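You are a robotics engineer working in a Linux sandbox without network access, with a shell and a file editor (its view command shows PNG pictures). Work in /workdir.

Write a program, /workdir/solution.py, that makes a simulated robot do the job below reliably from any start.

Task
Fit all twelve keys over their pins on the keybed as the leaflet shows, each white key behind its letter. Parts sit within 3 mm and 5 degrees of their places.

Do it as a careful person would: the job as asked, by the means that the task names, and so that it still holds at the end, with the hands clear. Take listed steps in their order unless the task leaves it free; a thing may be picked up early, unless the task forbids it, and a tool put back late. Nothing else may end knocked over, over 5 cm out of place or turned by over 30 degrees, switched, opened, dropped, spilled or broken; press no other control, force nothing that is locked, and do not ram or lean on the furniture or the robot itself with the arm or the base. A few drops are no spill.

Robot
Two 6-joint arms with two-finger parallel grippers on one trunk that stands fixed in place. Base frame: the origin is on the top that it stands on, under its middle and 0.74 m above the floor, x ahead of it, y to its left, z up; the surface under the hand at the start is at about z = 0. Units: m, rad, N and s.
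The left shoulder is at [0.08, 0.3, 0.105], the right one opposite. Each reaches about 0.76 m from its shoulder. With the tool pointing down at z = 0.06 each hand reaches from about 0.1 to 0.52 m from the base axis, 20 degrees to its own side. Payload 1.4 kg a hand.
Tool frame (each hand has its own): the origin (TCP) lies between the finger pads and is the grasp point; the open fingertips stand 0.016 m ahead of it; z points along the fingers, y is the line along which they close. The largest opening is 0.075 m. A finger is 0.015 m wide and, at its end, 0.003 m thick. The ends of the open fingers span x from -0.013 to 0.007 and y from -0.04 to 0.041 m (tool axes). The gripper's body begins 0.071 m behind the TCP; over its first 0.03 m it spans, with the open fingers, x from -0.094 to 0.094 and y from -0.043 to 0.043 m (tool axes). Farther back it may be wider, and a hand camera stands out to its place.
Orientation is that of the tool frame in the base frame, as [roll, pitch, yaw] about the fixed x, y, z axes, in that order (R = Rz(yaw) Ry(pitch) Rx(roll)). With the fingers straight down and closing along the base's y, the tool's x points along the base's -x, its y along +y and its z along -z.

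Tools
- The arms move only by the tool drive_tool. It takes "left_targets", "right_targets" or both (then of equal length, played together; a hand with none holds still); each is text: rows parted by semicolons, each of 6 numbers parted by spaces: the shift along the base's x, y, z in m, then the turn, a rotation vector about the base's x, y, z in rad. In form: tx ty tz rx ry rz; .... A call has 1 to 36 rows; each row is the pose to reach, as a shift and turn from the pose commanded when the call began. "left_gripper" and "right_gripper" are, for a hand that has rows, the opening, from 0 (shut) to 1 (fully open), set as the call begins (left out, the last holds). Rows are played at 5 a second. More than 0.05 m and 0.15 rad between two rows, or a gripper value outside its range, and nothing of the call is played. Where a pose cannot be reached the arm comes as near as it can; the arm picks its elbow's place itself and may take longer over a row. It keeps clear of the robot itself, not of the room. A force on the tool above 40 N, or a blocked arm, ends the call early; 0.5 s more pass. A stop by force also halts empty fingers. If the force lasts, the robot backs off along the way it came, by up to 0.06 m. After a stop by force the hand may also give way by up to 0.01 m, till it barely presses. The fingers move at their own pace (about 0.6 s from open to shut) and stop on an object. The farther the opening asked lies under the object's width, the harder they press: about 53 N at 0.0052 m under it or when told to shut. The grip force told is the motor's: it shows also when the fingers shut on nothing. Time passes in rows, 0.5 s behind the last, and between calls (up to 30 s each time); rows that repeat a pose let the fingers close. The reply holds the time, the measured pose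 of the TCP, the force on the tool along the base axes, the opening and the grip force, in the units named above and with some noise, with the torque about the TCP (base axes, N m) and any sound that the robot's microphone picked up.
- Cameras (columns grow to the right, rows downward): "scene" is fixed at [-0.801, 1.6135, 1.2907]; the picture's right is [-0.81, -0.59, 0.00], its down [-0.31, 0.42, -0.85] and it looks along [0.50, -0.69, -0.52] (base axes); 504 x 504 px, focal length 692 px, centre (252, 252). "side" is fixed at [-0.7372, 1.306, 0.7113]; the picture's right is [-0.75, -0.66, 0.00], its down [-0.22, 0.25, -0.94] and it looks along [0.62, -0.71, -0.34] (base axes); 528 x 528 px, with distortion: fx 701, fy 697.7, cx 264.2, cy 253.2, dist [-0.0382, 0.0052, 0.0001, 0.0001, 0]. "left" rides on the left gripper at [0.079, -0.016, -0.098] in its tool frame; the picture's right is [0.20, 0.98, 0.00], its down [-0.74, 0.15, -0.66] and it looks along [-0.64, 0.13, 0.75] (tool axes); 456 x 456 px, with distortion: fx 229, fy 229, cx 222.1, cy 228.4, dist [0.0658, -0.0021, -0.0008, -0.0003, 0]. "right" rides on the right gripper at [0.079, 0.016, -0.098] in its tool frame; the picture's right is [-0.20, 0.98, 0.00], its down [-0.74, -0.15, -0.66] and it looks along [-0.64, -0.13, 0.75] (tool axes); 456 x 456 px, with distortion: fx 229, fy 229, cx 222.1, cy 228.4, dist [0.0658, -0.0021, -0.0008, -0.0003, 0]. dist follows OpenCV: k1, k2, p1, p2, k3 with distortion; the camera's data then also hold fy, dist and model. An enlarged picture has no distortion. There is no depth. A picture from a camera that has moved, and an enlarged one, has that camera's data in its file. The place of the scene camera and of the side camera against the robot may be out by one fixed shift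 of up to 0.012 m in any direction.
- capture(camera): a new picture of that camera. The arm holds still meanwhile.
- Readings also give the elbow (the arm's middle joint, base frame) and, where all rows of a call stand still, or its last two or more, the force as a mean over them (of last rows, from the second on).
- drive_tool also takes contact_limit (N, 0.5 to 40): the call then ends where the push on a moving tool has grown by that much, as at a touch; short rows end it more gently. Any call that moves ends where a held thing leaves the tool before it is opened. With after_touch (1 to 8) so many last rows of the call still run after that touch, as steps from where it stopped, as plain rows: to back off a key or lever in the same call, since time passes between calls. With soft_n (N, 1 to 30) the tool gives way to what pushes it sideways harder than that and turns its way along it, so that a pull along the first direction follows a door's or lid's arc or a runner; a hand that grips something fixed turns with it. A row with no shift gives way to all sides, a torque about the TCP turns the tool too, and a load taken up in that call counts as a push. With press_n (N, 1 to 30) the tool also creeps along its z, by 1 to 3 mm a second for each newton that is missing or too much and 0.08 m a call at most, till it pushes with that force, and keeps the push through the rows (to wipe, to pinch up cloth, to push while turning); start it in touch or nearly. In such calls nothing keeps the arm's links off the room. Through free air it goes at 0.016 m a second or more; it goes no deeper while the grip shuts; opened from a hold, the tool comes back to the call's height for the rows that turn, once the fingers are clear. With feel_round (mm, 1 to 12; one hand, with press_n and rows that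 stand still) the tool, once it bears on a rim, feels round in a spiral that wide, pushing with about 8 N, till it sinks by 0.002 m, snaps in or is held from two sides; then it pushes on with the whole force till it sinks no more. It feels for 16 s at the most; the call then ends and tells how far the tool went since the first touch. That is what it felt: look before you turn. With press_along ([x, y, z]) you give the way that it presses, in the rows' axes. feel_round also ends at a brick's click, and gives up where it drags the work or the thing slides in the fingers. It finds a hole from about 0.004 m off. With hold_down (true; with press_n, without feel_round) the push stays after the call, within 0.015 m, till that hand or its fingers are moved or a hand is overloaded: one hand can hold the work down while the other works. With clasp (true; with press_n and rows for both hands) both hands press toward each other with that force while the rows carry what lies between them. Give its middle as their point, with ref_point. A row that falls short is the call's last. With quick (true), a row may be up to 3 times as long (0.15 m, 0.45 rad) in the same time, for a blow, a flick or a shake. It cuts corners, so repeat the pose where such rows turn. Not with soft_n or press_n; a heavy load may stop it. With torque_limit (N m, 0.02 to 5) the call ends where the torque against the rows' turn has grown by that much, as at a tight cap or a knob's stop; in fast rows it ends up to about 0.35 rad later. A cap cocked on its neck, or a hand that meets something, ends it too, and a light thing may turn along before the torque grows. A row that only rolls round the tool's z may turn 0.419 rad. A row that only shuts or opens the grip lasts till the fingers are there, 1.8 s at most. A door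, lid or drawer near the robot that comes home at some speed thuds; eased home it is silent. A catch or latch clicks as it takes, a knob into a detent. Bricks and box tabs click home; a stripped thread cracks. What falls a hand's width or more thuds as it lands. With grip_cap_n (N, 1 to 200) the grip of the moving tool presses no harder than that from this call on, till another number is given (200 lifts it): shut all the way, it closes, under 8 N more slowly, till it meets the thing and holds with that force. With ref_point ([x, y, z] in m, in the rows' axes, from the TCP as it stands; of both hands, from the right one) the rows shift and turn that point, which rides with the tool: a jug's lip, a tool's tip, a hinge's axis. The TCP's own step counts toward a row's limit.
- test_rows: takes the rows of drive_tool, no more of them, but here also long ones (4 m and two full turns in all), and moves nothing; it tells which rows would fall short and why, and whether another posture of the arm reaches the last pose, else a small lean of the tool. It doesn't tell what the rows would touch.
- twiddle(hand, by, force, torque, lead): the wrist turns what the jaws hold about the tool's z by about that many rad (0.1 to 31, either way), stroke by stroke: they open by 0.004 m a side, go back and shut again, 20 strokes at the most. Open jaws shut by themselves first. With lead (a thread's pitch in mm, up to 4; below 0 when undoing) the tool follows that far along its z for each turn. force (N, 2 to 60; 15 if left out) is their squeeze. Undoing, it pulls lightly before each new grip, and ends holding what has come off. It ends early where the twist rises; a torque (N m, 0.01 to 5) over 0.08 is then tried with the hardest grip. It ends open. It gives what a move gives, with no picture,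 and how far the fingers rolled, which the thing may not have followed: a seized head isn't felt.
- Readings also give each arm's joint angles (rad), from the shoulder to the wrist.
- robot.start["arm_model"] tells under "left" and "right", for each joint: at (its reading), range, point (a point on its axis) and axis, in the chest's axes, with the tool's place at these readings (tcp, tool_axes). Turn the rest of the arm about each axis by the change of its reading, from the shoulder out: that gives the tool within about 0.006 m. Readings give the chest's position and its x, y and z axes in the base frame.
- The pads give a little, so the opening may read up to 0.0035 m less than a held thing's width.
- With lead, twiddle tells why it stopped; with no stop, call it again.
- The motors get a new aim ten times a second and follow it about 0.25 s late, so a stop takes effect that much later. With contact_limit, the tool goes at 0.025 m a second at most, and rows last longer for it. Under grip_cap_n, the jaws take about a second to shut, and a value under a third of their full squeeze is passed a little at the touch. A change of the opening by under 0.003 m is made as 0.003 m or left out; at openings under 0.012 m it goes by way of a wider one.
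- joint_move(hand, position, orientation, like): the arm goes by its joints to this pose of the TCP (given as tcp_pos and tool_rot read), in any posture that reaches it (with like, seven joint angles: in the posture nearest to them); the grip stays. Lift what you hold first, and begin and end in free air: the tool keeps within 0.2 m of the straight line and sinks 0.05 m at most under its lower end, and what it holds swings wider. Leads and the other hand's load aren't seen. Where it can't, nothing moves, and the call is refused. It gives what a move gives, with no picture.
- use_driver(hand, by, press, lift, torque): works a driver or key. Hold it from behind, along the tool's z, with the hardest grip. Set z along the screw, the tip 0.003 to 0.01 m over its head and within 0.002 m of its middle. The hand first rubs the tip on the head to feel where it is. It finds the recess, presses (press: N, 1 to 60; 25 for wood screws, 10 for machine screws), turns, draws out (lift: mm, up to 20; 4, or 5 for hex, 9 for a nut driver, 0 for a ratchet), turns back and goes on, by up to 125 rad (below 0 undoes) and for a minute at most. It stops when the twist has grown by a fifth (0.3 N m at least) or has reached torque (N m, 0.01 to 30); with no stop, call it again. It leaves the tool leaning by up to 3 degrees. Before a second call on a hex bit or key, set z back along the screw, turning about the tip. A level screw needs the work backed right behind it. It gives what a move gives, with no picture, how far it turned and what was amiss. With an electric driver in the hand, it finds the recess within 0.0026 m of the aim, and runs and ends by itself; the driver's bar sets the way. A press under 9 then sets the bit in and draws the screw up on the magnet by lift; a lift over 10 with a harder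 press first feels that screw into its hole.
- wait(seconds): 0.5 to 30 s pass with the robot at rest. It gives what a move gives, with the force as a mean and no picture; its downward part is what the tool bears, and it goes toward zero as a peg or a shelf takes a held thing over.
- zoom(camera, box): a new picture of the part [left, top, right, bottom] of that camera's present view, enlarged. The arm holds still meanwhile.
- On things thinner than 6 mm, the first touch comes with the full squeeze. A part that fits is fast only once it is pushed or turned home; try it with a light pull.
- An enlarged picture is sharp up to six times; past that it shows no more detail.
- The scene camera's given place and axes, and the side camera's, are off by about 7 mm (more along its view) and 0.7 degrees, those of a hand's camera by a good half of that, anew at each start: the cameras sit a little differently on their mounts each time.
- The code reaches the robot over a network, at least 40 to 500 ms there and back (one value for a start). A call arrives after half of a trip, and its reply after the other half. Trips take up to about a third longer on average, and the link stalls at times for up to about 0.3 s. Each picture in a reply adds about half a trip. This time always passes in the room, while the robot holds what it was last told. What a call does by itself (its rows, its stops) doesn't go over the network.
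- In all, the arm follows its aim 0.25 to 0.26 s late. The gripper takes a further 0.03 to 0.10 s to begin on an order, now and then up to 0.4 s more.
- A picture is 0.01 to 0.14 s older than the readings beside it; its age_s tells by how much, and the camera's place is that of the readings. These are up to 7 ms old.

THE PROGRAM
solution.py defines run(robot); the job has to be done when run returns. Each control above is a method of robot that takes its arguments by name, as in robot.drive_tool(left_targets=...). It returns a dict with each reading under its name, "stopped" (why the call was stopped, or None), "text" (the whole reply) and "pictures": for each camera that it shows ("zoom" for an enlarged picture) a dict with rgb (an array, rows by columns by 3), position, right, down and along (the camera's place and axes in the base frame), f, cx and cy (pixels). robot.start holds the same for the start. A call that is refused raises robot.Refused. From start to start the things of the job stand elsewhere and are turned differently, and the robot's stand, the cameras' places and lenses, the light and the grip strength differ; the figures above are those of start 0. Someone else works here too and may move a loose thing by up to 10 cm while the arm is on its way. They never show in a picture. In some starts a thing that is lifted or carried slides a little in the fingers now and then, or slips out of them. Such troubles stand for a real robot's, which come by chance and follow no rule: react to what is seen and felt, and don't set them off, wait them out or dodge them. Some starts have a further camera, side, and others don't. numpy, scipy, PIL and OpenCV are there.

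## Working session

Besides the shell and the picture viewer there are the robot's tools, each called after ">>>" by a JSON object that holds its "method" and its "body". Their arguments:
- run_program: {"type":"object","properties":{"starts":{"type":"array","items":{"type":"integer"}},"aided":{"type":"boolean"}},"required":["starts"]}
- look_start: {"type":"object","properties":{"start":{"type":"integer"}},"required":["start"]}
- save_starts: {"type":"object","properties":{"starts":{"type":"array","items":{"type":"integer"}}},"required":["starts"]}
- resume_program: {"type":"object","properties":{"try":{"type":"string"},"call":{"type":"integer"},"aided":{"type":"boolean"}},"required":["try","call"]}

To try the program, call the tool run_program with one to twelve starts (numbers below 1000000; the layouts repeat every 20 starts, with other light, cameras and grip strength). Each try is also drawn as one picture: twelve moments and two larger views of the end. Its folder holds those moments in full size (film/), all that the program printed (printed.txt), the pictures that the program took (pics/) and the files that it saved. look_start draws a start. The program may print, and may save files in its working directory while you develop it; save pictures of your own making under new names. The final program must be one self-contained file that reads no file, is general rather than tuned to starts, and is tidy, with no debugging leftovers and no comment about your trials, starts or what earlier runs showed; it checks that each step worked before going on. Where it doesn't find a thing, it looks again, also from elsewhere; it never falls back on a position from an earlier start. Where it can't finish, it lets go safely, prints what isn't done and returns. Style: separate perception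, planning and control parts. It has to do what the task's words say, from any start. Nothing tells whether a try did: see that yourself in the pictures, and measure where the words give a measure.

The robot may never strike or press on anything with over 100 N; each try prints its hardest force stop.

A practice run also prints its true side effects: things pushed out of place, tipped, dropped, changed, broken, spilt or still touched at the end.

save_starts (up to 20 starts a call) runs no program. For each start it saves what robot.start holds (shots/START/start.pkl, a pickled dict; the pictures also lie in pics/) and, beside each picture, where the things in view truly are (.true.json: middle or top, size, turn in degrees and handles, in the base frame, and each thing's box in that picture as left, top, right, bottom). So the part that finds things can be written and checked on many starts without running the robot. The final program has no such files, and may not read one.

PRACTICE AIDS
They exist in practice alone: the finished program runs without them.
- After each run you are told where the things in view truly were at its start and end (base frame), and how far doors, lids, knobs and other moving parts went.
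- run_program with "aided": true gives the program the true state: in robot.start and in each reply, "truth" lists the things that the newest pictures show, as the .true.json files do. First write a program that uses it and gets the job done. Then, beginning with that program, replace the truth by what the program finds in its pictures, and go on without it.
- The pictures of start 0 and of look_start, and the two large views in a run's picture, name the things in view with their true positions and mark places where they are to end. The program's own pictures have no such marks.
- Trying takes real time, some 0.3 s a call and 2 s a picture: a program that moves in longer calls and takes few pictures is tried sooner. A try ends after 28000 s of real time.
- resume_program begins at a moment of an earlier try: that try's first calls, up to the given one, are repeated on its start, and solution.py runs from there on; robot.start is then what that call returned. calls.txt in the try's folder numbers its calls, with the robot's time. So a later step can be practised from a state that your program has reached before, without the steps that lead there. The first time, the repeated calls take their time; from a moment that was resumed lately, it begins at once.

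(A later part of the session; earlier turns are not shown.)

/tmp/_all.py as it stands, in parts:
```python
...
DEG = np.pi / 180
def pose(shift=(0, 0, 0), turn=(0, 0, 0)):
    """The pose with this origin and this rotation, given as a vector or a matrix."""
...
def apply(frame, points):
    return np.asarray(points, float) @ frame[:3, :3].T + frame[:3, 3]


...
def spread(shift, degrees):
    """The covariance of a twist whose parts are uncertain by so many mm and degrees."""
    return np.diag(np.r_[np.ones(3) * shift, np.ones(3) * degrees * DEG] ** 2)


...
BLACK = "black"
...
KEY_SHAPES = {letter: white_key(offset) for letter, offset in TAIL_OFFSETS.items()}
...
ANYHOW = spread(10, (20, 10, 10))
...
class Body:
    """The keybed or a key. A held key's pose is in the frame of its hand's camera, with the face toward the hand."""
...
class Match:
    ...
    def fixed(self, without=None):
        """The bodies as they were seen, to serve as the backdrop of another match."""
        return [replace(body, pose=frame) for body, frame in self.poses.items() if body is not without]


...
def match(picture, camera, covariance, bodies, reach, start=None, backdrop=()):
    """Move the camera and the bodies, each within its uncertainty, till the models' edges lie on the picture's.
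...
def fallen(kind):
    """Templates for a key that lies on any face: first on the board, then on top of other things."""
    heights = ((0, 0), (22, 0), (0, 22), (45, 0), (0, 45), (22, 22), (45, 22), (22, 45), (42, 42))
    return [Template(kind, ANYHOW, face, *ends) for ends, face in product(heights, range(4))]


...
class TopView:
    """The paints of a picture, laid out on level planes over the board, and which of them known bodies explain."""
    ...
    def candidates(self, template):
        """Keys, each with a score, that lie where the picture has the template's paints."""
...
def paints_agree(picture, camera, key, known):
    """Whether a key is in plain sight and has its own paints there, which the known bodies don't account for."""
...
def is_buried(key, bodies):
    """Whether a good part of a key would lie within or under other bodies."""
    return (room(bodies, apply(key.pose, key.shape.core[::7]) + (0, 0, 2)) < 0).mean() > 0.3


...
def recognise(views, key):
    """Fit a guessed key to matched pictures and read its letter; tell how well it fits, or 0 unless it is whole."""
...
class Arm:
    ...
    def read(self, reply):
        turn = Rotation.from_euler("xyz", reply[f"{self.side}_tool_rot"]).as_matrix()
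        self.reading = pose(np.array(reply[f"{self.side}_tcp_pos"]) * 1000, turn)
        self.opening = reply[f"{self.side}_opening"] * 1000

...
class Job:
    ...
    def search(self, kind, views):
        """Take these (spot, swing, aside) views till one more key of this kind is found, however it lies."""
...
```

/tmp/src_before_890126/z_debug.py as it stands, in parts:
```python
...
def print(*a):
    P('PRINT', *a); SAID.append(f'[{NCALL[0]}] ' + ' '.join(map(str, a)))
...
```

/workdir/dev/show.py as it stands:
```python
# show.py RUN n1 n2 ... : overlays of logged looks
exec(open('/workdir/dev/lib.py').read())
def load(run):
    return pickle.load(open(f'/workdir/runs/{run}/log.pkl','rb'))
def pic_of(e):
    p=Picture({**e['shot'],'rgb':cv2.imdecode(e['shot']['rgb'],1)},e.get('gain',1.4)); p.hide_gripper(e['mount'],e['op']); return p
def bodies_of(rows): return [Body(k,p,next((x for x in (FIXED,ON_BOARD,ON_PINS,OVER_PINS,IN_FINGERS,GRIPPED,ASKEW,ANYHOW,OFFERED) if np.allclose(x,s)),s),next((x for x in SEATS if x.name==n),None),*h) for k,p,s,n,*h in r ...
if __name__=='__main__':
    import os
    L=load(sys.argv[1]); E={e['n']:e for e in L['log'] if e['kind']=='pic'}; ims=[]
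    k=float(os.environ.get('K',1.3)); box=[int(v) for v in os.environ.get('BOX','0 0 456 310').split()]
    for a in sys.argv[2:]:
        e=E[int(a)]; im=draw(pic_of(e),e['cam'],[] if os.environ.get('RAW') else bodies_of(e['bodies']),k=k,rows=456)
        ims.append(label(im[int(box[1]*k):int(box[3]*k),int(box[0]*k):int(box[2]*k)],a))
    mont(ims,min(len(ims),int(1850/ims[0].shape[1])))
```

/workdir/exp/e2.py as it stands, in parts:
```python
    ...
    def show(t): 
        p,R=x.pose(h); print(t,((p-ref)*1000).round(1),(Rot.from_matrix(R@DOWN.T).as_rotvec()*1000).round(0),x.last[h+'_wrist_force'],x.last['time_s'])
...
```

View /workdir/pics/m.png

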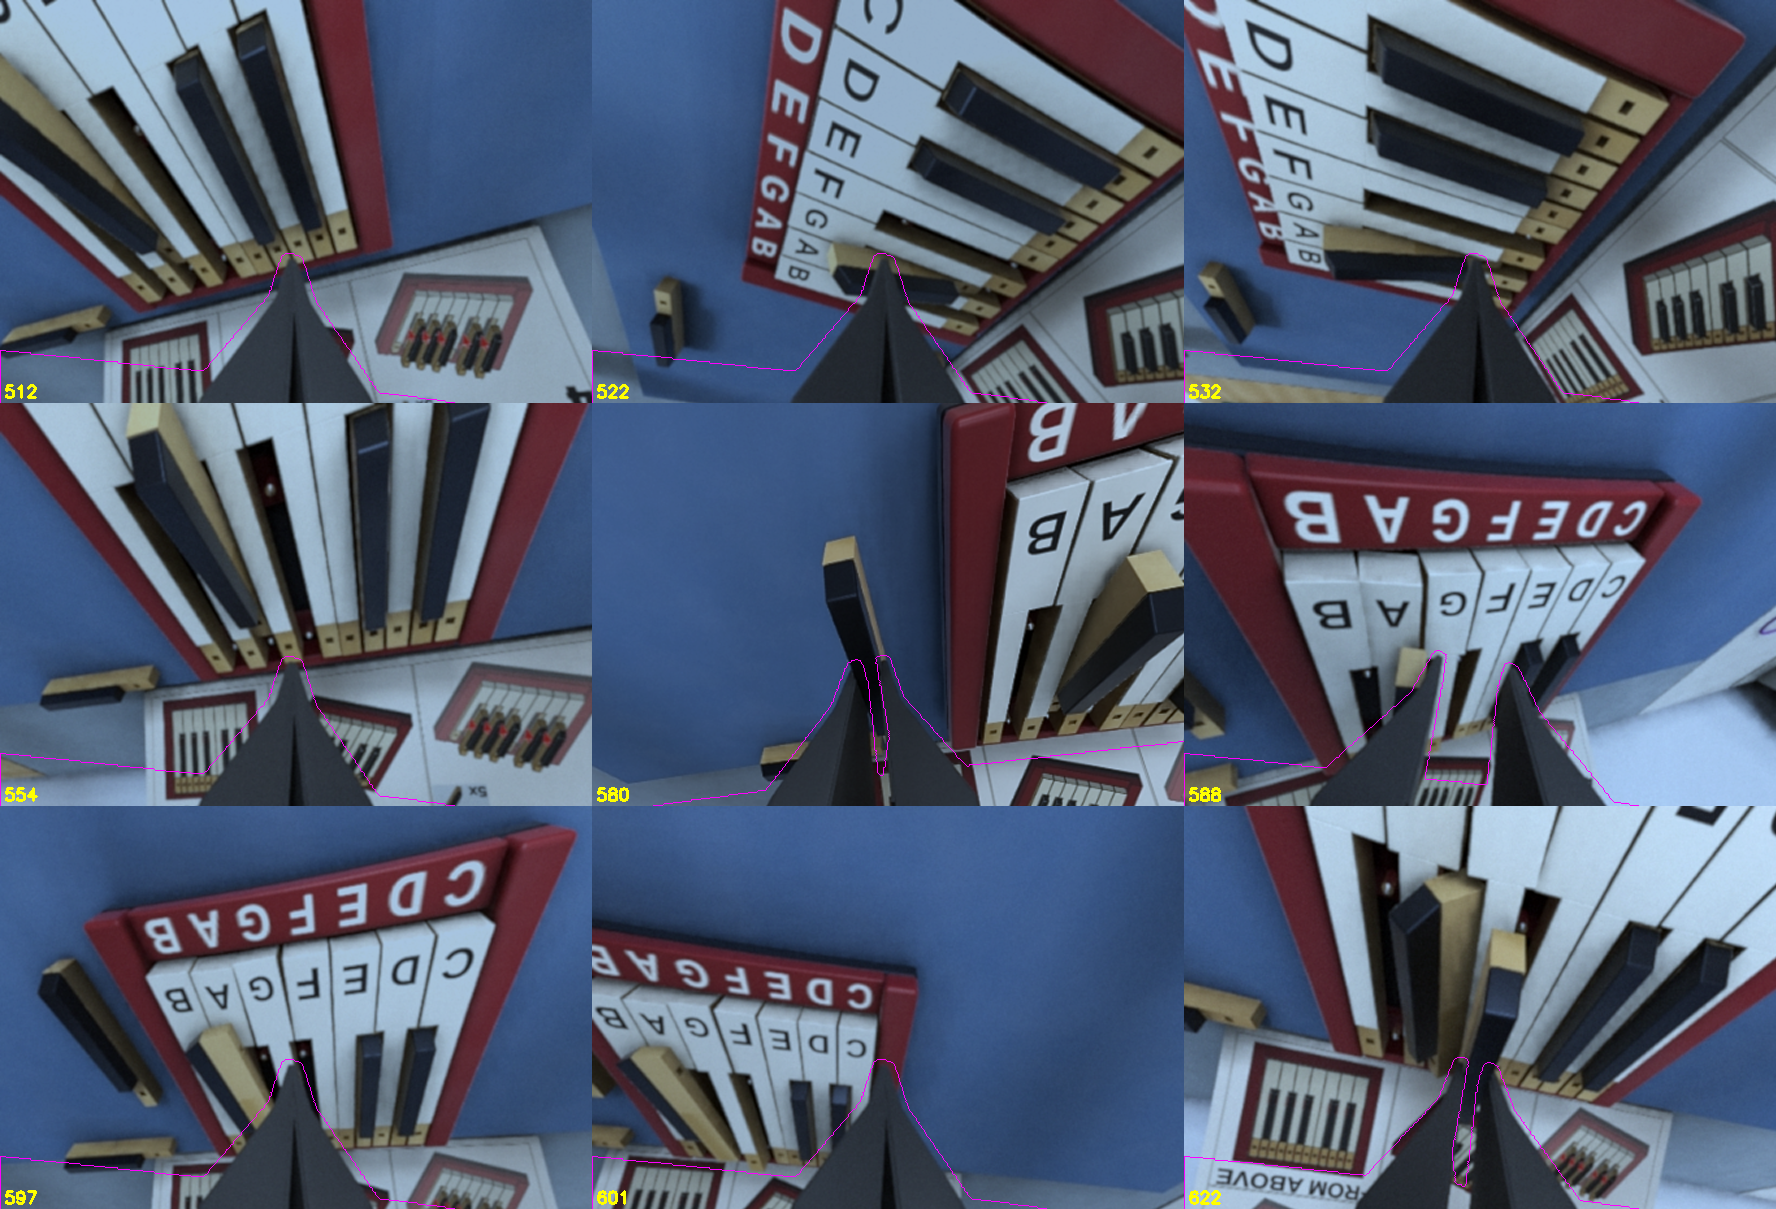

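```bash
cd /workdir; sed -n 1,17p src/b_see.py; sed -n '/^class Match/,/^class Calibration/p' src/b_see.py
```

```text
# ======================================================================================================================
# Perception
# ======================================================================================================================

# How far a body may be from where it is believed to be: along it, across it and upward.
FIXED = spread(0.01, 0.002)
ON_BOARD = spread((15, 15, 0.05), (0.03, 0.03, 6))
ON_PINS = spread((0.4, 0.3, 0.3), (0.4, 0.15, 0.15))
OVER_PINS = spread((1, 0.7, 6), (0.7, 4, 0.4))
IN_FINGERS = spread((4, 0.5, 3), (0.4, 4, 0.4))
GRIPPED = spread(0.25, 0.2)
OFFERED = spread(4, 2)
ASKEW = spread((6, 6, 0.1), (0.1, 0.1, 3))
ANYHOW = spread(10, (20, 10, 10))


@dataclass(eq=False)
class Match:
    """What a picture says about the camera's pose and the bodies in view."""
    camera: np.ndarray
    covariance: np.ndarray
    poses: dict
    overall: float = 0.0  # the share of all expected edges that are there
    support: dict = field(default_factory=dict)  # the same for each body; the keybed's counts the keys on it
    evidence: dict = field(default_factory=dict)  # how many edge points were expected
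    slack: dict = field(default_factory=dict)  # how uncertain each body's pose still is

    def shows(self, body):
        return self.evidence.get(body, 0) >= 25

    def confirms(self, body, needed=0.6):
        return self.shows(body) and self.support[body] >= needed

    def denies(self, body):
        return self.evidence.get(body, 0) >= 40 and self.support[body] < 0.4

    def fixed(self, without=None):
        """The bodies as they were seen, to serve as the backdrop of another match."""
        return [replace(body, pose=frame) for body, frame in self.poses.items() if body is not without]


def is_home(seen, key):
    """Whether a match shows a key of the keybed down on its pins."""
    return seen.confirms(key, 0.7) and np.abs(hole_errors(key.kind, seen.poses[key], key.pose)).max() < 2


def expected_edges(picture, shapes, poses, count):
    """The edge points that should show of the first few shapes, which have these poses in the camera's frame.

    Each comes with its owner, its place on it, its direction, the way out, whether it bounds a face that is seen
    almost edge-on, and two colour steps to look for: one that is blind to the steps close beside it, and the plain one.
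    """
    parts = []
    for index, (shape, frame) in enumerate(zip(shapes[:count], poses)):
        sight = unit(shape.edge - inverse(frame)[:3, 3])
        corner = shape.edge_normals.sum(1) / (1 + shape.edge_normals.prod(1).sum(1, keepdims=True))
        outward = unit(np.cross(sight, shape.tangent))
        outward *= np.sign((outward * corner).sum(1))[:, None]
        rounded = shape.edge + (outward - corner) * shape.radius[shape.edge_block, None]
        facing = -(sight[:, None] * shape.edge_normals).sum(2)
        keep = (facing > 0).any(1) & picture.shows(apply(frame, shape.edge))
        grazing = (np.abs(shape.tangent[:, 0]) > 0.9) & (np.abs(sight[:, 1]) < 0.4)
        edge_on = ((facing > 0) & (facing < 0.15)).any(1)
        turn = frame[:3, :3].T
        columns = (np.full(len(keep), index), rounded, apply(frame, shape.edge), shape.tangent @ turn, outward @ turn,
                   shape.edge_block, grazing, edge_on)
        parts.append([column[keep] for column in columns])
    owner, local, points, tangents, outward, block, grazing, edge_on = map(np.concatenate, zip(*parts))
    pixel = outward * points[:, 2:] / picture.focal[0]
    rays = np.concatenate([points + step * pixel for step in (-2.5, -0.8, 0.8, 2.5, -0.1, 0.1)])
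    distance, which, part, paints = (values.reshape(6, -1) for values in cast(shapes, poses, np.zeros(3), rays))
    steps = np.diff(COLOURS[paints[:4]], axis=0)
    beside = steps[[0, 2]].transpose(1, 0, 2)
    overlap = np.linalg.solve(beside @ beside.transpose(0, 2, 1) + 100 * np.eye(2), beside @ steps[1][..., None])
    blind = steps[1] - (overlap * beside).sum(1)
    keep = (which[4] == owner) & (part[4] == block) & (distance[5] > 0.99) & (np.linalg.norm(blind, axis=1) > 45)
    keep &= ((paints[4] == paints[1]) | (paints[5] == paints[2])) & ~np.isin(paints[1:3], (IVORY, SHADED_IVORY)).all(0)
    # At a grazing angle, the side of a black key mirrors its surroundings.
    keep &= ~(grazing & (which[1] == which[2]) & (np.sort(paints[1:3], axis=0).T == (WOOD, EBONY)).all(1))
    return [values[keep] for values in (owner, local, tangents, outward, edge_on, blind, steps[1])]


def match(picture, camera, covariance, bodies, reach, start=None, backdrop=()):
    """Move the camera and the bodies, each within its uncertainty, till the models' edges lie on the picture's.

    The start may give other poses than the believed ones to begin with; the camera's stands under None. The bodies of
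    the backdrop stay as they are.
    """
    priors = [camera] + [body.pose for body in bodies]
    frames = [(start or {}).get(body, prior) for body, prior in zip([None] + bodies, priors)]
    information = np.linalg.inv(block_diag(covariance, *[body.covariance for body in bodies]))
    everything = bodies + list(backdrop)

    def in_camera():
        back, poses = inverse(frames[0]), frames[1:] + [body.pose for body in backdrop]
        return [frame if body.held else back @ frame for body, frame in zip(everything, poses)]

    def placed(owner, local):
        poses = np.array(in_camera())[owner]
        return (poses[:, :3, :3] @ local[..., None])[..., 0] + poses[:, :3, 3]

    for width in [width for width in (26, 19, 13, 8, 5, 3) if width <= reach] + [2]:
        owner, local, tangents, outward, edge_on, blind, plain = expected_edges(
            picture, [body.shape for body in everything], in_camera(), len(bodies))
        if not len(owner):
            return Match(camera, covariance, dict(zip(bodies, priors[1:])))
        edges = picture.find_edges(placed(owner, local), tangents, outward, blind, width)
        for tolerance in (width, width / 1.5, width / 2.5, width / 3):
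            miss, slope = edges.equations(placed(owner, local), tolerance)
            slopes = np.zeros((len(miss), len(information)))
            for index, (body, frame) in enumerate(zip(bodies, in_camera())):
                own = owner == index
                slopes[own, :6] = 0 if body.held else -slope[own]
                slopes[own, 6 * index + 6:6 * index + 12] = slope[own] @ adjoint(frame)
            drift = np.concatenate([to_twist(inverse(prior) @ frame) for prior, frame in zip(priors, frames)])
            normal = slopes.T @ slopes + information
            step = -np.linalg.solve(normal, slopes.T @ miss + information @ drift)
            frames = [frame @ from_twist(twist) for frame, twist in zip(frames, step.reshape(-1, 6))]
    points = placed(owner, local)
    hue = plain - np.outer(plain @ unit(COLOURS[IVORY]), unit(COLOURS[IVORY]))
    searches = [edges] + [picture.find_edges(points, tangents, outward, contrasts, 2) for contrasts in (plain, hue)]
    hit = np.any([np.abs(search.misses(points)) < 1.1 for search in searches], axis=0)
    # An edge that is missing in deep shade, or at a face that is seen almost edge-on, tells nothing.
    sides = picture.project(points)[:, None] + edges.across[:, None] * np.array([[-2], [2]])
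    told = hit | ((picture.sample(sides).max((1, 2)) > 75) & ~edge_on)
    overall = hit.sum() / (told.sum() + 1)
    left = np.linalg.inv(normal).reshape(len(frames), 6, len(frames), 6)
    result = Match(frames[0], left[0, :, 0], dict(zip(bodies, frames[1:])), overall)
    for index, (body, frame) in enumerate(zip(bodies, in_camera())):
        lengthwise = np.abs(tangents @ frame[:3, 0]) > 0.5
        parts = [other for other, key in enumerate(bodies) if other == index or (key.seat and body.kind == "keybed")]
        groups = [hit[told & np.isin(owner, parts) & (lengthwise == kind)] for kind in (True, False)]
        result.support[body] = min((group.sum() + 1.5) / (len(group) + 2) for group in groups)
        result.evidence[body], result.slack[body] = sum(map(len, groups)), left[index + 1, :, index + 1]
    return result


def is_settled(covariance):
    """Whether a camera's pose is known well enough for the nearest edges in its picture to be the right ones."""
    return np.trace(covariance[:3, :3]) < 4 ** 2


def match_scene(picture, camera, covariance, bodies):
    """The best match, trying other starts for the camera as long as many edges are missing."""
    shifts = list(np.vstack([np.eye(3), -np.eye(3)]) * 9)
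    if not is_settled(covariance):
        shifts += [flat(0, 0, turn * np.pi / 4)[:3, 0] * radius for radius in (20, 34) for turn in range(8)]
    best = match(picture, camera, covariance, bodies, 13)
    for shift in shifts:
        if best.evidence and best.overall < (0.7 if is_settled(covariance) else 0.88):
            other = match(picture, camera, covariance, bodies, 13, {None: pose(shift) @ camera})
            best = other if other.overall > best.overall + 0.05 else best
    return best


def refit(picture, seen, key):
    """Amend a match for a key whose edges were only partly found, if it fits clearly better somewhere near."""
    slack, changes = key.slack, [pose((shift, 0, 0)) for shift in (0, 4, -4, 8, -8, 12, -12)]
    if key.seat:
        slack, (front, rear) = OVER_PINS, HOLES[key.kind][:, 0]
        changes = [pose((front, 0, first), (0, (first - second) / (rear - front), 0)) @ pose((-front, 0, 0))
                   for first, second in product((0, PIN_LENGTH / 2, PIN_LENGTH), repeat=2)]
    elif key.held:
        slack, pivot = IN_FINGERS, pose(key.shape.centre) @ rolled(-key.face)
        changes += [pivot @ pose((0, 0, drop), (0, pitch * DEG, 0)) @ inverse(pivot)
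                    for drop, pitch in product((0, -4), (0, 5, -5, 11, -11, 18, -18))]
    needed = seen.support.get(key, 1) + 0.1
    for change in changes:
        if needed < 0.92:
            guess = replace(key, pose=key.pose @ change, slack=slack)
            other = match(picture, seen.camera, FIXED, [guess], 5, backdrop=seen.fixed(key))
            if other.confirms(guess) and other.support[guess] > needed:
                seen.poses[key], seen.evidence[key] = other.poses[guess], other.evidence[guess]
                seen.support[key] = needed = other.support[guess]


class Template:
    """A key in one way of lying, as spots of each paint that it shows from above and a ring of spots around."""
    SPACING, COUNT = 3.0, 29

    def __init__(self, kind, slack, face=0, front=0.0, rear=0.0):
        shape = KEY_SHAPES[kind]
        rest = shape.rest(face, front, rear)
        corners = apply(rest, shape.corners)
        spots = grid(corners.min(0)[:2] - 3 * self.SPACING, corners.max(0)[:2] + 3 * self.SPACING, self.SPACING)
        depth, which, _, paint = cast([shape], [rest], np.insert(spots, 2, 100, axis=1), (0.0, 0.0, -1.0))
        inside = which == 0
        gaps = np.linalg.norm(spots[:, None] - spots[inside], axis=2)
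        nearest = np.nonzero(inside)[0][gaps.argmin(1)]
        paint, height = paint[nearest], 2 * np.rint(50 - depth[nearest] / 2)
        groups = [np.nonzero(inside & (paint == own))[0] for own in (WOOD, IVORY, EBONY)]
        groups.append(np.nonzero(np.abs(gaps.min(1) - 2 * self.SPACING) < self.SPACING / 2)[0])
        used = np.concatenate([group[np.linspace(0, len(group) - 1, self.COUNT).astype(int)]
                               for group in groups if len(group) > 20])
        end = spots[inside & (spots[:, 0] > spots[inside, 0].max() - 12)].mean(0)
        self.spots, self.inside, self.paint, self.height = spots[used] - end, inside[used], paint[used], height[used]
        self.key = Body(kind, pose(np.r_[-end, 0]) @ rest, slack, face=face)
        self.end_height = height[groups[0][-1]]


STANDING = [Template(kind, ON_BOARD) for kind in ("C", "D", "E", BLACK)]


@cache
def fallen(kind):
    """Templates for a key that lies on any face: first on the board, then on top of other things."""
    heights = ((0, 0), (22, 0), (0, 22), (45, 0), (0, 45), (22, 22), (45, 22), (22, 45), (42, 42))
    return [Template(kind, ANYHOW, face, *ends) for ends, face in product(heights, range(4))]


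def expected_paints(picture, camera, bodies):
    """The paints that a picture should show, roughly: higher blocks cover lower ones."""
    blocks = []
    for body in bodies:
        corners = apply(camera @ body.pose if body.held else body.pose, body.shape.corners).reshape(-1, 8, 3)
        blocks += zip(corners, body.shape.paint)
    image = np.full(picture.hidden.shape, BOARD, np.uint8)
    for corners, paint in sorted(blocks, key=lambda block: block[0][:, 2].max()):
        points = apply(inverse(camera), corners)
        points = np.linspace(points, points[np.roll(range(8), 4)], 8).reshape(-1, 3)
        pixels = np.int32(np.rint(picture.project(points[points[:, 2] > 20])))
        if len(pixels):
            cv2.fillConvexPoly(image, cv2.convexHull(pixels), int(IVORY if paint == SHADED_IVORY else paint))
    return image


def widened(mask, reach):
    disc = cv2.getStructuringElement(cv2.MORPH_ELLIPSE, (2 * reach + 1, 2 * reach + 1))
    return cv2.dilate(np.uint8(mask), disc) > 0


class TopView:
    """The paints of a picture, laid out on level planes over the board, and which of them known bodies explain."""
    CELL, SPAN, MARGIN = 2.0, 560.0, 90

    def __init__(self, picture, camera, known=()):
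        self.picture, self.camera, self.planes = picture, camera, {}
        expected, self.unexplained = expected_paints(picture, camera, known), picture.paints.copy()
        for paint in (FELT, IVORY, WOOD, EBONY):
            self.unexplained[widened(expected == paint, 3) & (picture.paints == paint)] = OTHER
        self.origin = camera[:2, 3] + camera[:2, 2] * 150 - self.SPAN / 2
        self.cells = np.moveaxis(np.mgrid[0:self.SPAN:self.CELL, 0:self.SPAN:self.CELL], 0, -1) + self.origin

    def plane(self, height):
        """All the paints at this height, and the unexplained ones."""
        if height not in self.planes:
            points = apply(inverse(self.camera), np.insert(self.cells, 2, height, axis=2))
            planes = [self.picture.lookup(image, points, UNSEEN) for image in (self.picture.paints, self.unexplained)]
            self.planes[height] = [np.pad(plane, self.MARGIN, constant_values=UNSEEN) for plane in planes]
        return self.planes[height]

    def place(self, cells):
        return self.origin + (np.array(cells) - self.MARGIN) * self.CELL

    def felt_patches(self):
        """The flat pose of each patch of felt that is about as large as the keybed."""
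        paints = self.plane(28.0)[0]
        labels = cv2.connectedComponents(np.uint8(np.isin(paints, (FELT, EBONY))))[1] * (paints == FELT)
        boxes = [cv2.minAreaRect(np.argwhere(labels == label)) for label in np.unique(labels)[1:]]
        return [flat(*self.place(middle), angle * DEG) for middle, sides, angle in boxes
                if np.abs(np.array(sides) * self.CELL / KEYBED_SHAPE.size[:2] - 1).max() < 0.35]

    def candidates(self, template):
        """Keys, each with a score, that lie where the picture has the template's paints."""
        places = np.argwhere(self.plane(template.end_height)[1] == WOOD)
        places = places[np.linalg.norm(self.place(places) - self.camera[:2, 3], axis=1) < 1.35 * self.camera[2, 3]]
        places = places[::len(places) // 2000 + 1]
        floor, fits = np.isin(self.plane(0.0)[1], (BOARD, OTHER)), []
        for inside, paint, height in zip(template.inside, template.paint, template.height):
            paints, unexplained = self.plane(height)
            fit = paints == paint if inside else floor | (unexplained == BOARD) | (unexplained == OTHER)
            fits.append(np.maximum(np.uint8(fit) * 2, paints == UNSEEN))
        fits, strides, scored = np.array(fits), np.array([len(floor), 1]), []
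        for yaw in np.arange(0, 360, 3) * DEG:
            offsets = np.rint(template.spots @ flat(0, 0, yaw)[:2, :2].T / self.CELL).astype(int)
            hits = fits.ravel()[(places @ strides)[:, None] + offsets @ strides + np.arange(len(fits)) * floor.size]
            shares = hits.reshape(len(places), len(fits) // template.COUNT, template.COUNT).mean(2) / 2
            scores = (shares.min(1) + 2 * shares.mean(1)) / 3
            scored += [(scores[i], *self.place(places[i]), yaw) for i in np.argsort(-scores)[:60] if scores[i] > 0.7]
        chosen = []
        for score, x, y, yaw in sorted(scored, reverse=True):
            if all(np.hypot(x - other[1], y - other[2]) > 20 for other in chosen):
                chosen.append((score, x, y, yaw))
        return [(score, replace(template.key, pose=flat(*place) @ template.key.pose)) for score, *place in chosen]


def glyph(ink):
    """The inked part of an image at a standard size, for comparing letters."""
    rows, columns = np.nonzero(ink > 0.5)
    ink = ink[rows.min():rows.max() + 1, columns.min():columns.max() + 1]
    ink = cv2.GaussianBlur(cv2.resize(np.float32(ink), (20, 26), interpolation=cv2.INTER_AREA), (0, 0), 1.0)
    return unit(ink.ravel() - ink.mean())


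GLYPHS = {letter: glyph(cv2.putText(np.zeros((99, 99), np.uint8), letter, (9, 85), cv2.FONT_HERSHEY_SIMPLEX, 3, 1, 9))
          for letter in TAIL_OFFSETS}


def read_letter(picture, frame):
    """The letter on the head of a white key at this pose in the camera's frame; None if it isn't clear."""
    (front, right), (rear, left) = LETTER_AREA
    spots = np.moveaxis(np.mgrid[rear:front:-0.25, left:right:-0.25], 0, -1)
    points = apply(frame, np.insert(spots, 2, KEY_SHAPES["D"].size[2], axis=2))
    if picture.shows(points).mean() < 0.97:
        return None
    grey = picture.sample(picture.project(points)).mean(2)
    dark, light = np.percentile(grey, (4, 70))
    ink = np.clip((light - grey) / max(light - dark, 1), 0, 1)
    _, labels, stats, middles = cv2.connectedComponentsWithStats(np.uint8(ink > 0.5))
    central = np.abs(middles / ink.shape[::-1] - 0.5).max(1) < 0.3
    wanted = [label for label in np.nonzero(central & (stats[:, cv2.CC_STAT_AREA] > 60))[0] if label]
    if dark > 0.75 * light or not wanted:
        return None
    seen = glyph(ink * cv2.dilate(np.uint8(np.isin(labels, wanted)), np.ones((7, 7), np.uint8)))
    (best, letter), (second, _) = sorted(((seen @ sample, name) for name, sample in GLYPHS.items()), reverse=True)[:2]
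    return letter if best > max(0.7, second + 0.05) else None


def paints_agree(picture, camera, key, known):
    """Whether a key is in plain sight and has its own paints there, which the known bodies don't account for."""
    frames = [body.pose if body.held else inverse(camera) @ body.pose for body in [key] + known]
    points = apply(frames[0], key.shape.core)
    _, which, _, own = cast([body.shape for body in [key] + known], frames, np.zeros(3), points)
    behind = cast([body.shape for body in known], frames[1:], np.zeros(3), points)[3]
    own[own == SHADED_IVORY] = IVORY
    seen = picture.lookup(picture.paints, points, UNSEEN)
    visible = (which == 0) & (seen != UNSEEN)
    # Shade makes any paint look black, and ebony may mirror the board.
    wrong = (seen != own) & (np.isin(seen, (FELT, IVORY, WOOD)) | (seen == BOARD) & (own != EBONY))
    wood = visible & (own == WOOD)
    fresh = wood & (seen == WOOD) & (behind != WOOD)
    in_sight = (which == 0).mean() > 0.7 and visible.mean() > (0.5 if key.slack is ON_BOARD else 0.7)
    return in_sight and wrong[visible].mean() < 0.16 and fresh.sum() > 0.3 * wood.sum()


def is_buried(key, bodies):
    """Whether a good part of a key would lie within or under other bodies."""
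    return (room(bodies, apply(key.pose, key.shape.core[::7]) + (0, 0, 2)) < 0).mean() > 0.3


def upper_face(frame):
    return round(np.arctan2(*frame[2, 1:3]) / (np.pi / 2)) % 4


def triangulate(views, key):
    """Fit a key to two matched pictures in turn, each adding to what the other told; tell how well it fits both."""
    core = apply(key.pose, key.shape.core)
    others = [(picture, seen) for picture, seen in views[1:]
              if picture.shows(apply(inverse(seen.camera), core)).mean() > 0.6]
    if not others:
        return 0.0
    key.face, fits = 0, []
    for (picture, seen), reach in zip([others[0], views[0]] * 2, (19, 8, 5, 3)):
        fitted = match(picture, seen.camera, seen.covariance, [key], reach, backdrop=seen.fixed())
        if fitted.evidence.get(key, 0) < 45:
            return 0.0
        key.pose, key.slack = fitted.poses[key], fitted.slack[key]
        fits.append(fitted.support[key])
    key.face, key.slack = upper_face(key.pose), ASKEW
    fit = min(fits[2:]) * paints_agree(picture, fitted.camera, key, seen.fixed())
    if np.abs(apply(key.pose, key.shape.corners) - apply(key.flat_pose, key.shape.corners)).max() < 4:
        key.pose = key.flat_pose
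    return fit


def recognise(views, key):
    """Fit a guessed key to matched pictures and read its letter; tell how well it fits, or 0 unless it is whole."""
    picture, seen = views[0]
    for reach in (13, 8):
        fitted = match(picture, seen.camera, seen.covariance, [key], reach, backdrop=seen.fixed())
        key.pose, frame = fitted.poses[key], inverse(fitted.camera) @ fitted.poses[key]
        key.face = upper_face(key.pose)
        if key.kind != BLACK and key.face == 0:
            key.kind = read_letter(picture, frame)
        if not key.kind or not fitted.confirms(key, 0.2):
            return 0.0
    ends = key.shape.corners[np.abs(key.shape.corners[:, 0] - key.shape.centre[0]) > key.shape.centre[0] - 1]
    if not picture.shows(apply(frame, ends)).all() or fitted.evidence[key] < 60:
        return 0.0
    fit = fitted.support[key] * paints_agree(picture, fitted.camera, key, seen.fixed())
    if key.slack is ON_BOARD or fit < 0.7:
        return fit
    key.slack = fitted.slack[key]
    return triangulate(views, key)


def new_keys(views, templates):
    """The keys that the first of some matched pictures shows besides the known ones.

    One picture doesn't tell how high a key lies. So a key that doesn't stand on the board must also fit another.
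    """
    picture, seen = views[0]
    view, resting = TopView(picture, seen.camera, seen.fixed()), [body for body in seen.fixed() if not body.held]
    guesses = [guess for template in (templates if views[1:] else STANDING) for guess in view.candidates(template)]
    guesses = [key for _, key in sorted(guesses, key=lambda guess: -guess[0]) if not is_buried(key, resting)][:60]
    fits, new = {key: recognise(views, key) for key in guesses}, []
    # A black key's shape also fits part of a white one.
    for key in sorted(guesses, key=lambda key: -fits[key] - 0.05 * (key.slack is ON_BOARD) + 0.1 * (key.kind == BLACK)):
        if fits[key] >= 0.85 and not is_buried(key, resting + new):
            new.append(key)
    return new


class Calibration:
```

```bash
cd /workdir; sed -n '/^class Scene/,$p' src/b_see.py; cat dev/t20.py; ls dev
```

```text
class Scene:
    """Where the keybed and the keys are believed to be."""

    def __init__(self):
        self.keybed = None
        self.keys = []
        self.last_seen = {}
        self.ground = Ground()
        self.views = []

    def resting(self, without=None):
        return [body for body in [self.keybed] + self.keys if body not in (None, without) and not body.held]

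    def loose(self, kind):
        return [key for key in self.keys if key.kind == kind and key.loose]

    def occupant(self, seat):
        return next((key for key in self.keys if key.seat is seat), None)

    def place_of(self, seat):
        return self.keybed.pose @ seat.pose

    def missing(self, kind):
        """How many keys of a kind aren't known."""
        return sum(seat.kind == kind for seat in SEATS) - sum(key.kind == kind for key in self.keys)

    def fit(self, key, seat):
        key.pose, key.slack, key.seat = self.place_of(seat), ON_PINS, seat

    def drop(self, key):
        self.keys = [other for other in self.keys if other is not key]

    def lose(self, key):
        """Give up a key's pose, but remember where to look for it."""
        self.drop(key)
        self.last_seen[key.kind] = key.centre

    def admit(self, new):
        """Take in keys that have just been found. If that makes too many, the nearest like one has moved here."""
        for key in new:
            if self.missing(key.kind) <= 0:
                stale = [other for other in self.loose(key.kind) if other not in new and key.slack is ON_BOARD]
                if not stale:
                    continue
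                self.drop(min(stale, key=lambda other: np.linalg.norm(other.centre - key.centre)))
            self.keys.append(key)

    def locate_keybed(self, picture, camera, covariance):
        """Search the picture for the keybed, and return the camera's pose as the keybed tells it, or None.

        A part of the keybed also fits when turned round, so at first sight nearly all of it must show clearly.
        """
        patches, found = TopView(picture, camera).felt_patches(), []
        frames = [patch @ flat(0, 0, quarter * np.pi / 2) for patch, quarter in product(patches, range(4))]
        support, evidence = (0.6, 250) if self.keybed else (0.88, 400)
        if self.keybed:
            frames = [frame for frame in frames if frame[:3, 0] @ self.keybed.pose[:3, 0] > 0.7] + [self.keybed.pose]
        for frame in frames:
            guess = Body("keybed", frame, ON_BOARD)
            seated = [replace(key, pose=guess.pose @ key.seat.pose, slack=ON_BOARD) for key in self.keys if key.seat]
            seen = match(picture, camera, covariance, [guess] + seated, 26)
            if seen.confirms(guess, support) and seen.evidence[guess] > evidence:
                found.append((seen.support[guess], seen.poses[guess], seen.camera))
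        if not found:
            return None
        _, frame, camera = max(found, key=lambda entry: entry[0])
        self.keybed = self.keybed or Body("keybed", flat(*frame[:2, 3], heading(frame)), FIXED)
        return self.keybed.pose @ inverse(frame) @ camera

    def update(self, picture, calibration, angles, load=None, focus=(), templates=()):
        """Bring the scene and an arm's calibration in line with a new picture, and return the match.

        The keys in focus are searched for more widely, and the templates tell which unknown keys to search for.
        """
        camera, covariance = calibration.predict(angles)
        loads = [load] if load else []
        if calibration.anchored:
            seen = match_scene(picture, camera, covariance, self.resting() + loads)
        elif (start := self.locate_keybed(picture, camera, covariance)) is not None:
            seen = match(picture, camera, covariance, self.resting() + loads, 13, {None: start})
        else:
            return Match(camera, covariance, {})
        in_view = seen.evidence.get(self.keybed, 0)
        if in_view > 250 and not seen.confirms(self.keybed, 0.45):
            calibration.doubt()
        if in_view > 60 and not is_settled(covariance) and not seen.confirms(self.keybed, 0.8):
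            return Match(camera, covariance, {})
        for key in focus:
            refit(picture, seen, key)
        gone = [key for key in self.keys if key.loose and seen.denies(key)]
        for key in gone:
            self.lose(key)
            del seen.poses[key]
        self.views = [(picture, seen)] + self.views[:3] if templates else []
        if templates or gone:
            self.admit(new_keys(self.views or [(picture, seen)], templates or STANDING))
            seen = match(picture, camera, covariance, self.resting() + loads, 3, {None: seen.camera, **seen.poses})
        if any(seen.confirms(body) for body in self.resting()) and (in_view <= 250 or seen.confirms(self.keybed, 0.45)):
            calibration.correct(seen)
        for key in self.keys:
            if key.loose and (seen.confirms(key, 0.4) if key in focus else seen.confirms(key, 0.85)):
                key.pose = seen.poses[key]
        self.ground.update(picture, seen)
        return seen


# replay all exploring looks of the first survey with the present code, from an empty list of keys
exec(open('dev/t14.py').read().split("if __name__=='__main__':\n  ims")[0])
for r in sys.argv[1:]:
    L=load(r); first=[e['n'] for e in L['log'] if e['kind']=='snap'][0]; sc=Scene(); t=time.time(); low=[]
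    for e in L['log']:
        if e['kind']=='pic' and e['n']<=first and e['bodies']:
            sc.keybed=bodies_of(e['bodies'])[0]; c=calib(L,e)
            m=sc.update(pic_of(e),c,e["angles"],None,(),STANDING); low+=['%d:%s%d/%.2f'%(e['n'],b.kind[:2],m.evidence[b],m.support[b]) for b in m.support if m.evidence[b]>40 and m.support[b]<.8]
    print(r,'%.0fs'%(time.time()-t),len(sc.keys),''.join(sorted(k.kind[0] for k in sc.keys)),low)
ba0.py
ba1.pkl
ba1.py
ba2.pkl
ba2.py
ba3.pkl
ba3.py
core.py
ed.py
f.sh
fing.py
fing2.py
fit.py
fitb.py
gt.pkl
ins.py
kin1.py
kin2.py
letters.npy
letters.pkl
lib.py
mounts.pkl
pins.py
rect1.py
rect2.py
show.py
snap.py
stats.py
story.py
t1.py
t10.py
t11.py
t12.py
t13.py
t14.py
t15.py
t16.py
t17.py
t18.py
t19.py
t2.py
t20.py
t21.py
t22.py
t23.py
t24.py
t25.py
t26.py
t27.py
t28.py
t29.py
t3.py
t30.py
t31.py
t32.py
t33.py
t34.py
t35.py
t36.py
t37.py
t38.py
t39.py
t4.py
t40.py
t41.py
t5.py
t6.py
t7.py
t8.py
t9.py
undef.py
```

```bash
cd /workdir; export OMP_NUM_THREADS=1 OPENBLAS_NUM_THREADS=1; cat dev/t14.py | head -20; for t in 28 29 30 31 32; do head -2 dev/t$t.py | cut -c1-160; done; python - <<'EOF'
exec(open('/workdir/dev/show.py').read().split("if __name__")[0])
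L=load('028_start424')
for e in L['log']:
    if e['kind']=='pic' and e['n'] in (522,):
        for t in e['truth']: print(t)
EOF
```

```text
# redo logged matches from their priors and draw them
exec(open('dev/show.py').read().split("if __name__")[0])
import os
def calib(L,e):
    c=Calibration(Chain(L['start'],e['side']),e['mount']); c.state,c.covariance,c.last_angles,c.anchored=[np.copy(x) for x in e['cal']]; return c
if __name__=='__main__':
  ims=[]
  for a in sys.argv[1:]:
    r,n=a.split(':'); L=load(r); e=[x for x in L['log'] if x['kind']=='pic' and x['n']==int(n)][0]
    B=bodies_of(e['prior']); p=pic_of(e); cam,cov=calib(L,e).predict(e['angles']); m=match(p,cam,cov,B,13)
    print(a,'sd',degs(np.sqrt(np.diag(cov))),degs(difference(m.camera,cam)),' '.join('%s:%d/%.2f%s'%(b.kind[:2],m.evidence[b],m.support[b],degs(to_twist(inverse(b.pose)@m.poses[b]))[[0,1,5]].round(1)) for b in B if m.evidence[b]>20))
    ims.append(label(draw(p,m.camera,B,m.poses,k=1.35),a))
  mont(ims,3)
# crops round the newly admitted (or given-kind) keys of logged looks
exec(open('dev/show.py').read().split("if __name__")[0])
# paint features of newly admitted keys
exec(open('dev/t27.py').read().split("if __name__=='__main__':\n  for r")[0])
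# replay the searches of aided runs: each look with fallen templates, paired with the look before or after it
import os
# as t30, telling the fate of the guesses near the old fit
src30=open('dev/t30.py').read()
# is an empty seat taken for a filled one? use the inspection views
exec(open('dev/t14.py').read().split("if __name__=='__main__':\n  ims")[0])
{'name': 'white piano key', 'centre': [0.388, 0.14, 0.044], 'size': [0.022, 0.165, 0.02], 'yaw': -90.0, 'tilt': 0, 'foot_top_z': [0.034, 0.054]}
{'name': 'white piano key', 'centre': [0.387, 0.117, 0.044], 'size': [0.022, 0.165, 0.02], 'yaw': -90.0, 'tilt': 0, 'foot_top_z': [0.034, 0.054]}
{'name': 'white piano key', 'centre': [0.388, 0.094, 0.044], 'size': [0.022, 0.165, 0.02], 'yaw': -90.0, 'tilt': 0, 'foot_top_z': [0.034, 0.054]}
{'name': 'white piano key', 'centre': [0.387, 0.07, 0.044], 'size': [0.022, 0.165, 0.02], 'yaw': -90.0, 'tilt': 0, 'foot_top_z': [0.034, 0.054]}
{'name': 'white piano key', 'centre': [0.387, 0.047, 0.044], 'size': [0.022, 0.165, 0.02], 'yaw': -90.0, 'tilt': 0, 'foot_top_z': [0.034, 0.054]}
{'name': 'white piano key', 'centre': [0.388, 0.023, 0.044], 'size': [0.022, 0.165, 0.02], 'yaw': -90.0, 'tilt': 0, 'foot_top_z': [0.034, 0.054]}
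{'name': 'white piano key', 'centre': [0.387, 0.0, 0.044], 'size': [0.022, 0.165, 0.02], 'yaw': -90.0, 'tilt': 0, 'foot_top_z': [0.034, 0.054]}
{'name': 'black piano key', 'centre': [0.412, 0.103, 0.05], 'size': [0.011, 0.116, 0.032], 'yaw': -90.0, 'tilt': 0, 'foot_top_z': [0.034, 0.066]}
{'name': 'black piano key', 'centre': [0.412, 0.131, 0.05], 'size': [0.011, 0.116, 0.032], 'yaw': -91.0, 'tilt': 0, 'foot_top_z': [0.034, 0.066]}
{'name': 'black piano key', 'centre': [0.22, -0.153, 0.028], 'size': [0.011, 0.116, 0.032], 'yaw': 0.0, 'tilt': 0, 'foot_top_z': [0.012, 0.044]}
{'name': 'black piano key', 'centre': [0.391, 0.034, 0.059], 'size': [0.011, 0.116, 0.032], 'yaw': -91.0, 'tilt': 16, 'foot_top_z': [0.028, 0.091]}
{'name': 'black piano key', 'centre': [0.495, -0.153, 0.028], 'size': [0.011, 0.116, 0.032], 'yaw': 0.0, 'tilt': 0, 'foot_top_z': [0.012, 0.044]}
{'name': 'keybed frame', 'centre': [0.382, 0.07, 0.03], 'size': [0.208, 0.202, 0.036], 'yaw': -90.0, 'tilt': 0, 'foot_top_z': [0.012, 0.048]}
{'name': 'keybed kit board', 'centre': [0.345, 0.07, 0.006], 'size': [0.9, 0.35, 0.012], 'yaw': -90.0, 'tilt': 0, 'foot_top_z': [0.0, 0.012]}
{'name': 'keybed leaflet', 'centre': [0.63, 0.07, 0.133], 'size': [0.42, 0.193, 0.265], 'yaw': -90.0, 'tilt': 0, 'foot_top_z': [0.0, 0.265]}
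{'name': 'address label', 'centre': [0.32, -0.66, 0.075], 'size': [0.076, 0.114, 0.0], 'yaw': -90.0, 'tilt': 0, 'foot_top_z': [0.075, 0.076]}
```

```bash
cd /workdir; export OMP_NUM_THREADS=1 OPENBLAS_NUM_THREADS=1; cat > dev/t42.py <<'EOF'
# t42 RUN a b x y z : fate of the guesses near a true centre (base frame mm), over the search looks a..b
exec(open('dev/t14.py').read().split("if __name__=='__main__':\n  ims")[0])
run=sys.argv[1]; a,b=map(int,sys.argv[2:4]); L=load(run)
E=[e for e in L['log'] if e['kind']=='pic' and a<=e['n']<=b]
kb=bodies_of(E[0]['bodies'])[0]; tk=[t for t in E[0]['truth'] if t['name']=='keybed frame'][0]['centre']
c=np.array(sys.argv[4:7],float)-(tk[0]*1000,tk[1]*1000,12); true=apply(kb.pose,c); print('true centre',true)
# pose from the truth: pitched by 16 degrees
T=pose(true)@pose(turn=(0,16*DEG,0))@pose(-KEY_SHAPES[BLACK].centre)
views=[]
for e in E:
    B=bodies_of(e['bodies']); p=pic_of(e); seen=match(p,e['cam'],spread(1,.3),B,3); views=[(p,seen)]+views[:3]
    if len(views)<2: continue
    view=TopView(p,seen.camera,seen.fixed()); rest=[x for x in seen.fixed() if not x.held]
    G=[(s,k,i) for i,t in enumerate(fallen(BLACK)) for s,k in view.candidates(t)]
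    near=[(round(s,2),i,np.round(k.centre-true),is_buried(k,rest)) for s,k,i in G if np.linalg.norm(k.centre-true)<25]
    k=Body(BLACK,T,ANYHOW); f=match(p,seen.camera,seen.covariance,[k],8,backdrop=seen.fixed()); k.pose=f.poses[k]
    print(e['n'],len(G),near[:3],'| from truth: ev',f.evidence.get(k),'sup %.2f'%f.support.get(k,0),'agree',paints_agree(p,f.camera,k,seen.fixed()),'buried',is_buried(k,rest),'rec %.2f'%recognise(views,Body(BLACK,T,ANYHOW)))
EOF
python dev/t42.py 028_start424 512 546 391 34 59
```

```text
true centre [392.47  28.41  47.  ]
514 132 [(np.float64(0.74), 4, array([  4.,  -5., -20.]), np.True_), (np.float64(0.73), 12, array([  0.,   2., -10.]), np.False_), (np.float64(0.7), 20, array([-5., -1., -9.]), np.False_)] | from truth: ev 86 sup 0.80 agree True buried False rec 0.00
516 151 [(np.float64(0.77), 4, array([  2.,  -7., -20.]), np.True_), (np.float64(0.75), 8, array([  2.,  -2., -20.]), np.False_), (np.float64(0.79), 12, array([ 16.,  -1., -10.]), np.False_)] | from truth: ev 81 sup 0.76 agree True buried False rec 0.72
518 160 [(np.float64(0.95), 4, array([ 11.,   2., -20.]), np.True_), (np.float64(0.84), 6, array([  6.,  -4., -20.]), np.True_), (np.float64(0.93), 8, array([  4.,   9., -20.]), np.True_)] | from truth: ev 82 sup 0.82 agree True buried False rec 0.31
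520 143 [(np.float64(0.77), 4, array([ 10.,  -8., -20.]), np.True_), (np.float64(0.94), 6, array([  5.,   3., -20.]), np.True_), (np.float64(0.77), 6, array([-10.,   8., -20.]), np.True_)] | from truth: ev 63 sup 0.95 agree True buried False rec 0.00
522 193 [(np.float64(0.89), 6, array([  3.,   3., -20.]), np.True_), (np.float64(0.85), 10, array([  3.,   1., -20.]), np.False_), (np.float64(0.78), 12, array([ -6.,   2., -10.]), np.False_)] | from truth: ev 69 sup 0.81 agree False buried False rec 0.00
524 164 [(np.float64(0.87), 6, array([ -0.,   1., -20.]), np.True_), (np.float64(0.7), 6, array([ -9.,   7., -20.]), np.True_), (np.float64(0.95), 8, array([  0., -11., -20.]), np.True_)] | from truth: ev 86 sup 0.97 agree False buried False rec 0.00
526 89 [(np.float64(0.7), 6, array([  8.,  10., -20.]), np.True_), (np.float64(0.88), 8, array([  8.,   0., -20.]), np.False_), (np.float64(0.82), 16, array([ -6.,  -0., -10.]), np.False_)] | from truth: ev 78 sup 0.74 agree True buried False rec 0.45
528 102 [(np.float64(0.79), 6, array([ 11.,   8., -20.]), np.True_), (np.float64(0.88), 8, array([  7.,  -4., -20.]), np.False_), (np.float64(0.74), 12, array([  5.,   5., -10.]), np.False_)] | from truth: ev 56 sup 0.78 agree True buried False rec 0.63
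530 120 [(np.float64(0.79), 4, array([ 14.,   4., -20.]), np.True_), (np.float64(0.89), 8, array([  6.,  13., -20.]), np.True_), (np.float64(0.81), 10, array([ -6.,  -6., -20.]), np.True_)] | from truth: ev 46 sup 0.56 agree True buried False rec 0.00
532 174 [(np.float64(0.89), 4, array([ -0., -14., -20.]), np.True_), (np.float64(0.93), 6, array([-14.,  -2., -20.]), np.True_), (np.float64(0.9), 6, array([  7.,   1., -20.]), np.True_)] | from truth: ev 67 sup 0.97 agree True buried False rec 0.00
534 139 [(np.float64(0.91), 10, array([  7.,   1., -20.]), np.False_), (np.float64(0.72), 10, array([ -1.,   8., -20.]), np.True_), (np.float64(0.84), 12, array([  1.,   7., -10.]), np.False_)] | from truth: ev 76 sup 0.72 agree False buried False rec 0.00
536 69 [] | from truth: ev 22 sup 0.96 agree False buried False rec 0.00
538 170 [(np.float64(0.7), 8, array([  5.,  -4., -20.]), np.True_), (np.float64(0.83), 12, array([ 16.,  -4., -10.]), np.False_), (np.float64(0.75), 24, array([-1.,  1.,  2.]), np.False_)] | from truth: ev 55 sup 0.97 agree True buried False rec 0.00
540 120 [(np.float64(0.72), 4, array([ 11.,  -1., -20.]), np.False_), (np.float64(0.75), 12, array([ 16.,  -5., -10.]), np.False_)] | from truth: ev 22 sup 0.72 agree False buried False rec 0.00
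542 161 [(np.float64(0.81), 12, array([ 19.,  -2., -10.]), np.False_), (np.float64(0.73), 16, array([ 21.,  -2., -10.]), np.False_), (np.float64(0.75), 20, array([ 3.,  8., -9.]), np.False_)] | from truth: ev 44 sup 0.97 agree True buried False rec 0.00
544 117 [] | from truth: ev 33 sup 0.93 agree False buried False rec 0.00
546 163 [(np.float64(0.95), 6, array([  2.,   2., -20.]), np.False_), (np.float64(0.91), 10, array([  2.,   0., -20.]), np.False_), (np.float64(0.7), 10, array([-11.,   6., -20.]), np.True_)] | from truth: ev 90 sup 0.97 agree True buried False rec 0.00
```

```bash
cd /workdir; python - <<'EOF'
import glob,re
for f in sorted(glob.glob('runs/0[12]*/log.txt')):
    L=open(f).read().split('\n')
    for i,l in enumerate(L):
        if 'slipped from' in l and not any('DROP' in x for x in L[i-5:i]):
            j=i
            while j>0 and not re.search(r"gripper': 0(\.0)?\}",L[j]): j-=1
            t=lambda s: float(re.search(r' t ([\d.]+)',s).group(1))
            dr=[x for x in L[j+1:i] if 'drive' in x]
            if dr: print(f.split('/')[1],l.split()[0],l.split()[3],len(dr),'calls %.1fs'%(t(dr[-1])-t(L[j])),re.sub(r'\s+',' ',dr[-1])[:60],'|',re.search(r' t [\d.]+(.*)',dr[-1]).group(1)[:30])
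EOF
```

```text
014_start15 138 G: 1 calls 2.3s  138 drive l 7 (0.3 0.3 41.9 -0.1 0.0 0.0) F (2 0 -0) op 0.0 |  stopped in row 7 (left hand):
014_start15 raise has 1 calls 5.0s  142 drive l 11 (-182.9 2.4 16.2 -0.3 13.3 -3.5) F (3 0 2) o |   
014_start15 <run_path>.Setback: has 1 calls 5.0s  142 drive l 11 (-182.9 2.4 16.2 -0.3 13.3 -3.5) F (3 0 2) o |   
014_start6 76 D: 1 calls 1.9s  76 drive l 7 (-0.5 -0.2 45.8 0.1 -0.1 -0.1) F (0 -0 0) op 0 |  stopped in row 5 (left hand):
014_start6 raise has 1 calls 6.4s  81 drive l 21 (69.8 394.0 13.9 3.4 4.9 60.6) F (0 -2 -0) op |   
014_start6 <run_path>.Setback: has 1 calls 6.4s  81 drive l 21 (69.8 394.0 13.9 3.4 4.9 60.6) F (0 -2 -0) op |   
018_start104 118 E: 2 calls 7.3s  118 drive l 29 (160.6 -240.3 10.2 0.5 1.3 90.1) F (1 -0 1)  |  stopped in row 18 (left hand)
019_start124 230 G: 1 calls 2.2s  230 drive l 7 (-0.1 0.1 40.0 0.1 0.0 0.0) F (-2 0 -1) op 0. |  stopped in row 7 (left hand):
020_start204 204 B: 1 calls 2.0s  204 drive r 7 (-0.1 -0.2 42.2 0.0 0.1 0.0) F (-0 0 0) op 0. |  stopped in row 6 (right hand)
020_start208 288 B: 1 calls 2.4s  288 drive r 7 (-0.5 -0.2 42.3 0.1 0.0 -0.0) F (1 -1 -0) op  |  stopped in row 6 (right hand)
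025_start340 224 B: 1 calls 2.3s  224 drive r 7 (1.4 1.4 42.1 0.0 -0.2 0.1) F (0 0 1) op 0.0  |  stopped in row 6 (right hand)
025_start400 205 A: 3 calls 6.0s  205 drive l 31 (47.5 -305.2 12.2 3.3 2.7 89.7) F (0 -1 -0)  |  stopped in row 8 (left hand):
025_start400 216 A: 3 calls 6.9s  216 drive l 25 (48.4 -245.2 1.1 2.9 1.6 72.7) F (2 -1 -0) o |  stopped in row 13 (left hand)
025_start406 133 F: 1 calls 2.4s  133 drive r 7 (0.2 0.0 42.1 0.1 -0.1 0.1) F (1 1 -1) op 0.0 |  stopped in row 7 (right hand)
026_start5001 190 A: 3 calls 6.7s  190 drive l 35 (28.4 -414.3 9.1 -10.7 2.1 90.5) F (-0 1 1)  |  stopped in row 9 (left hand):
027_start71260 43 C: 1 calls 2.2s  43 drive l 7 (0.3 0.4 42.1 0.1 -0.0 -0.1) F (-1 1 -0) op 0. |  stopped in row 7 (left hand):
028_start422 117 D: 1 calls 2.0s  117 drive l 7 (0.2 -0.2 42.3 -0.2 -0.1 -0.0) F (-0 0 0) op  |  stopped in row 6 (left hand):
```

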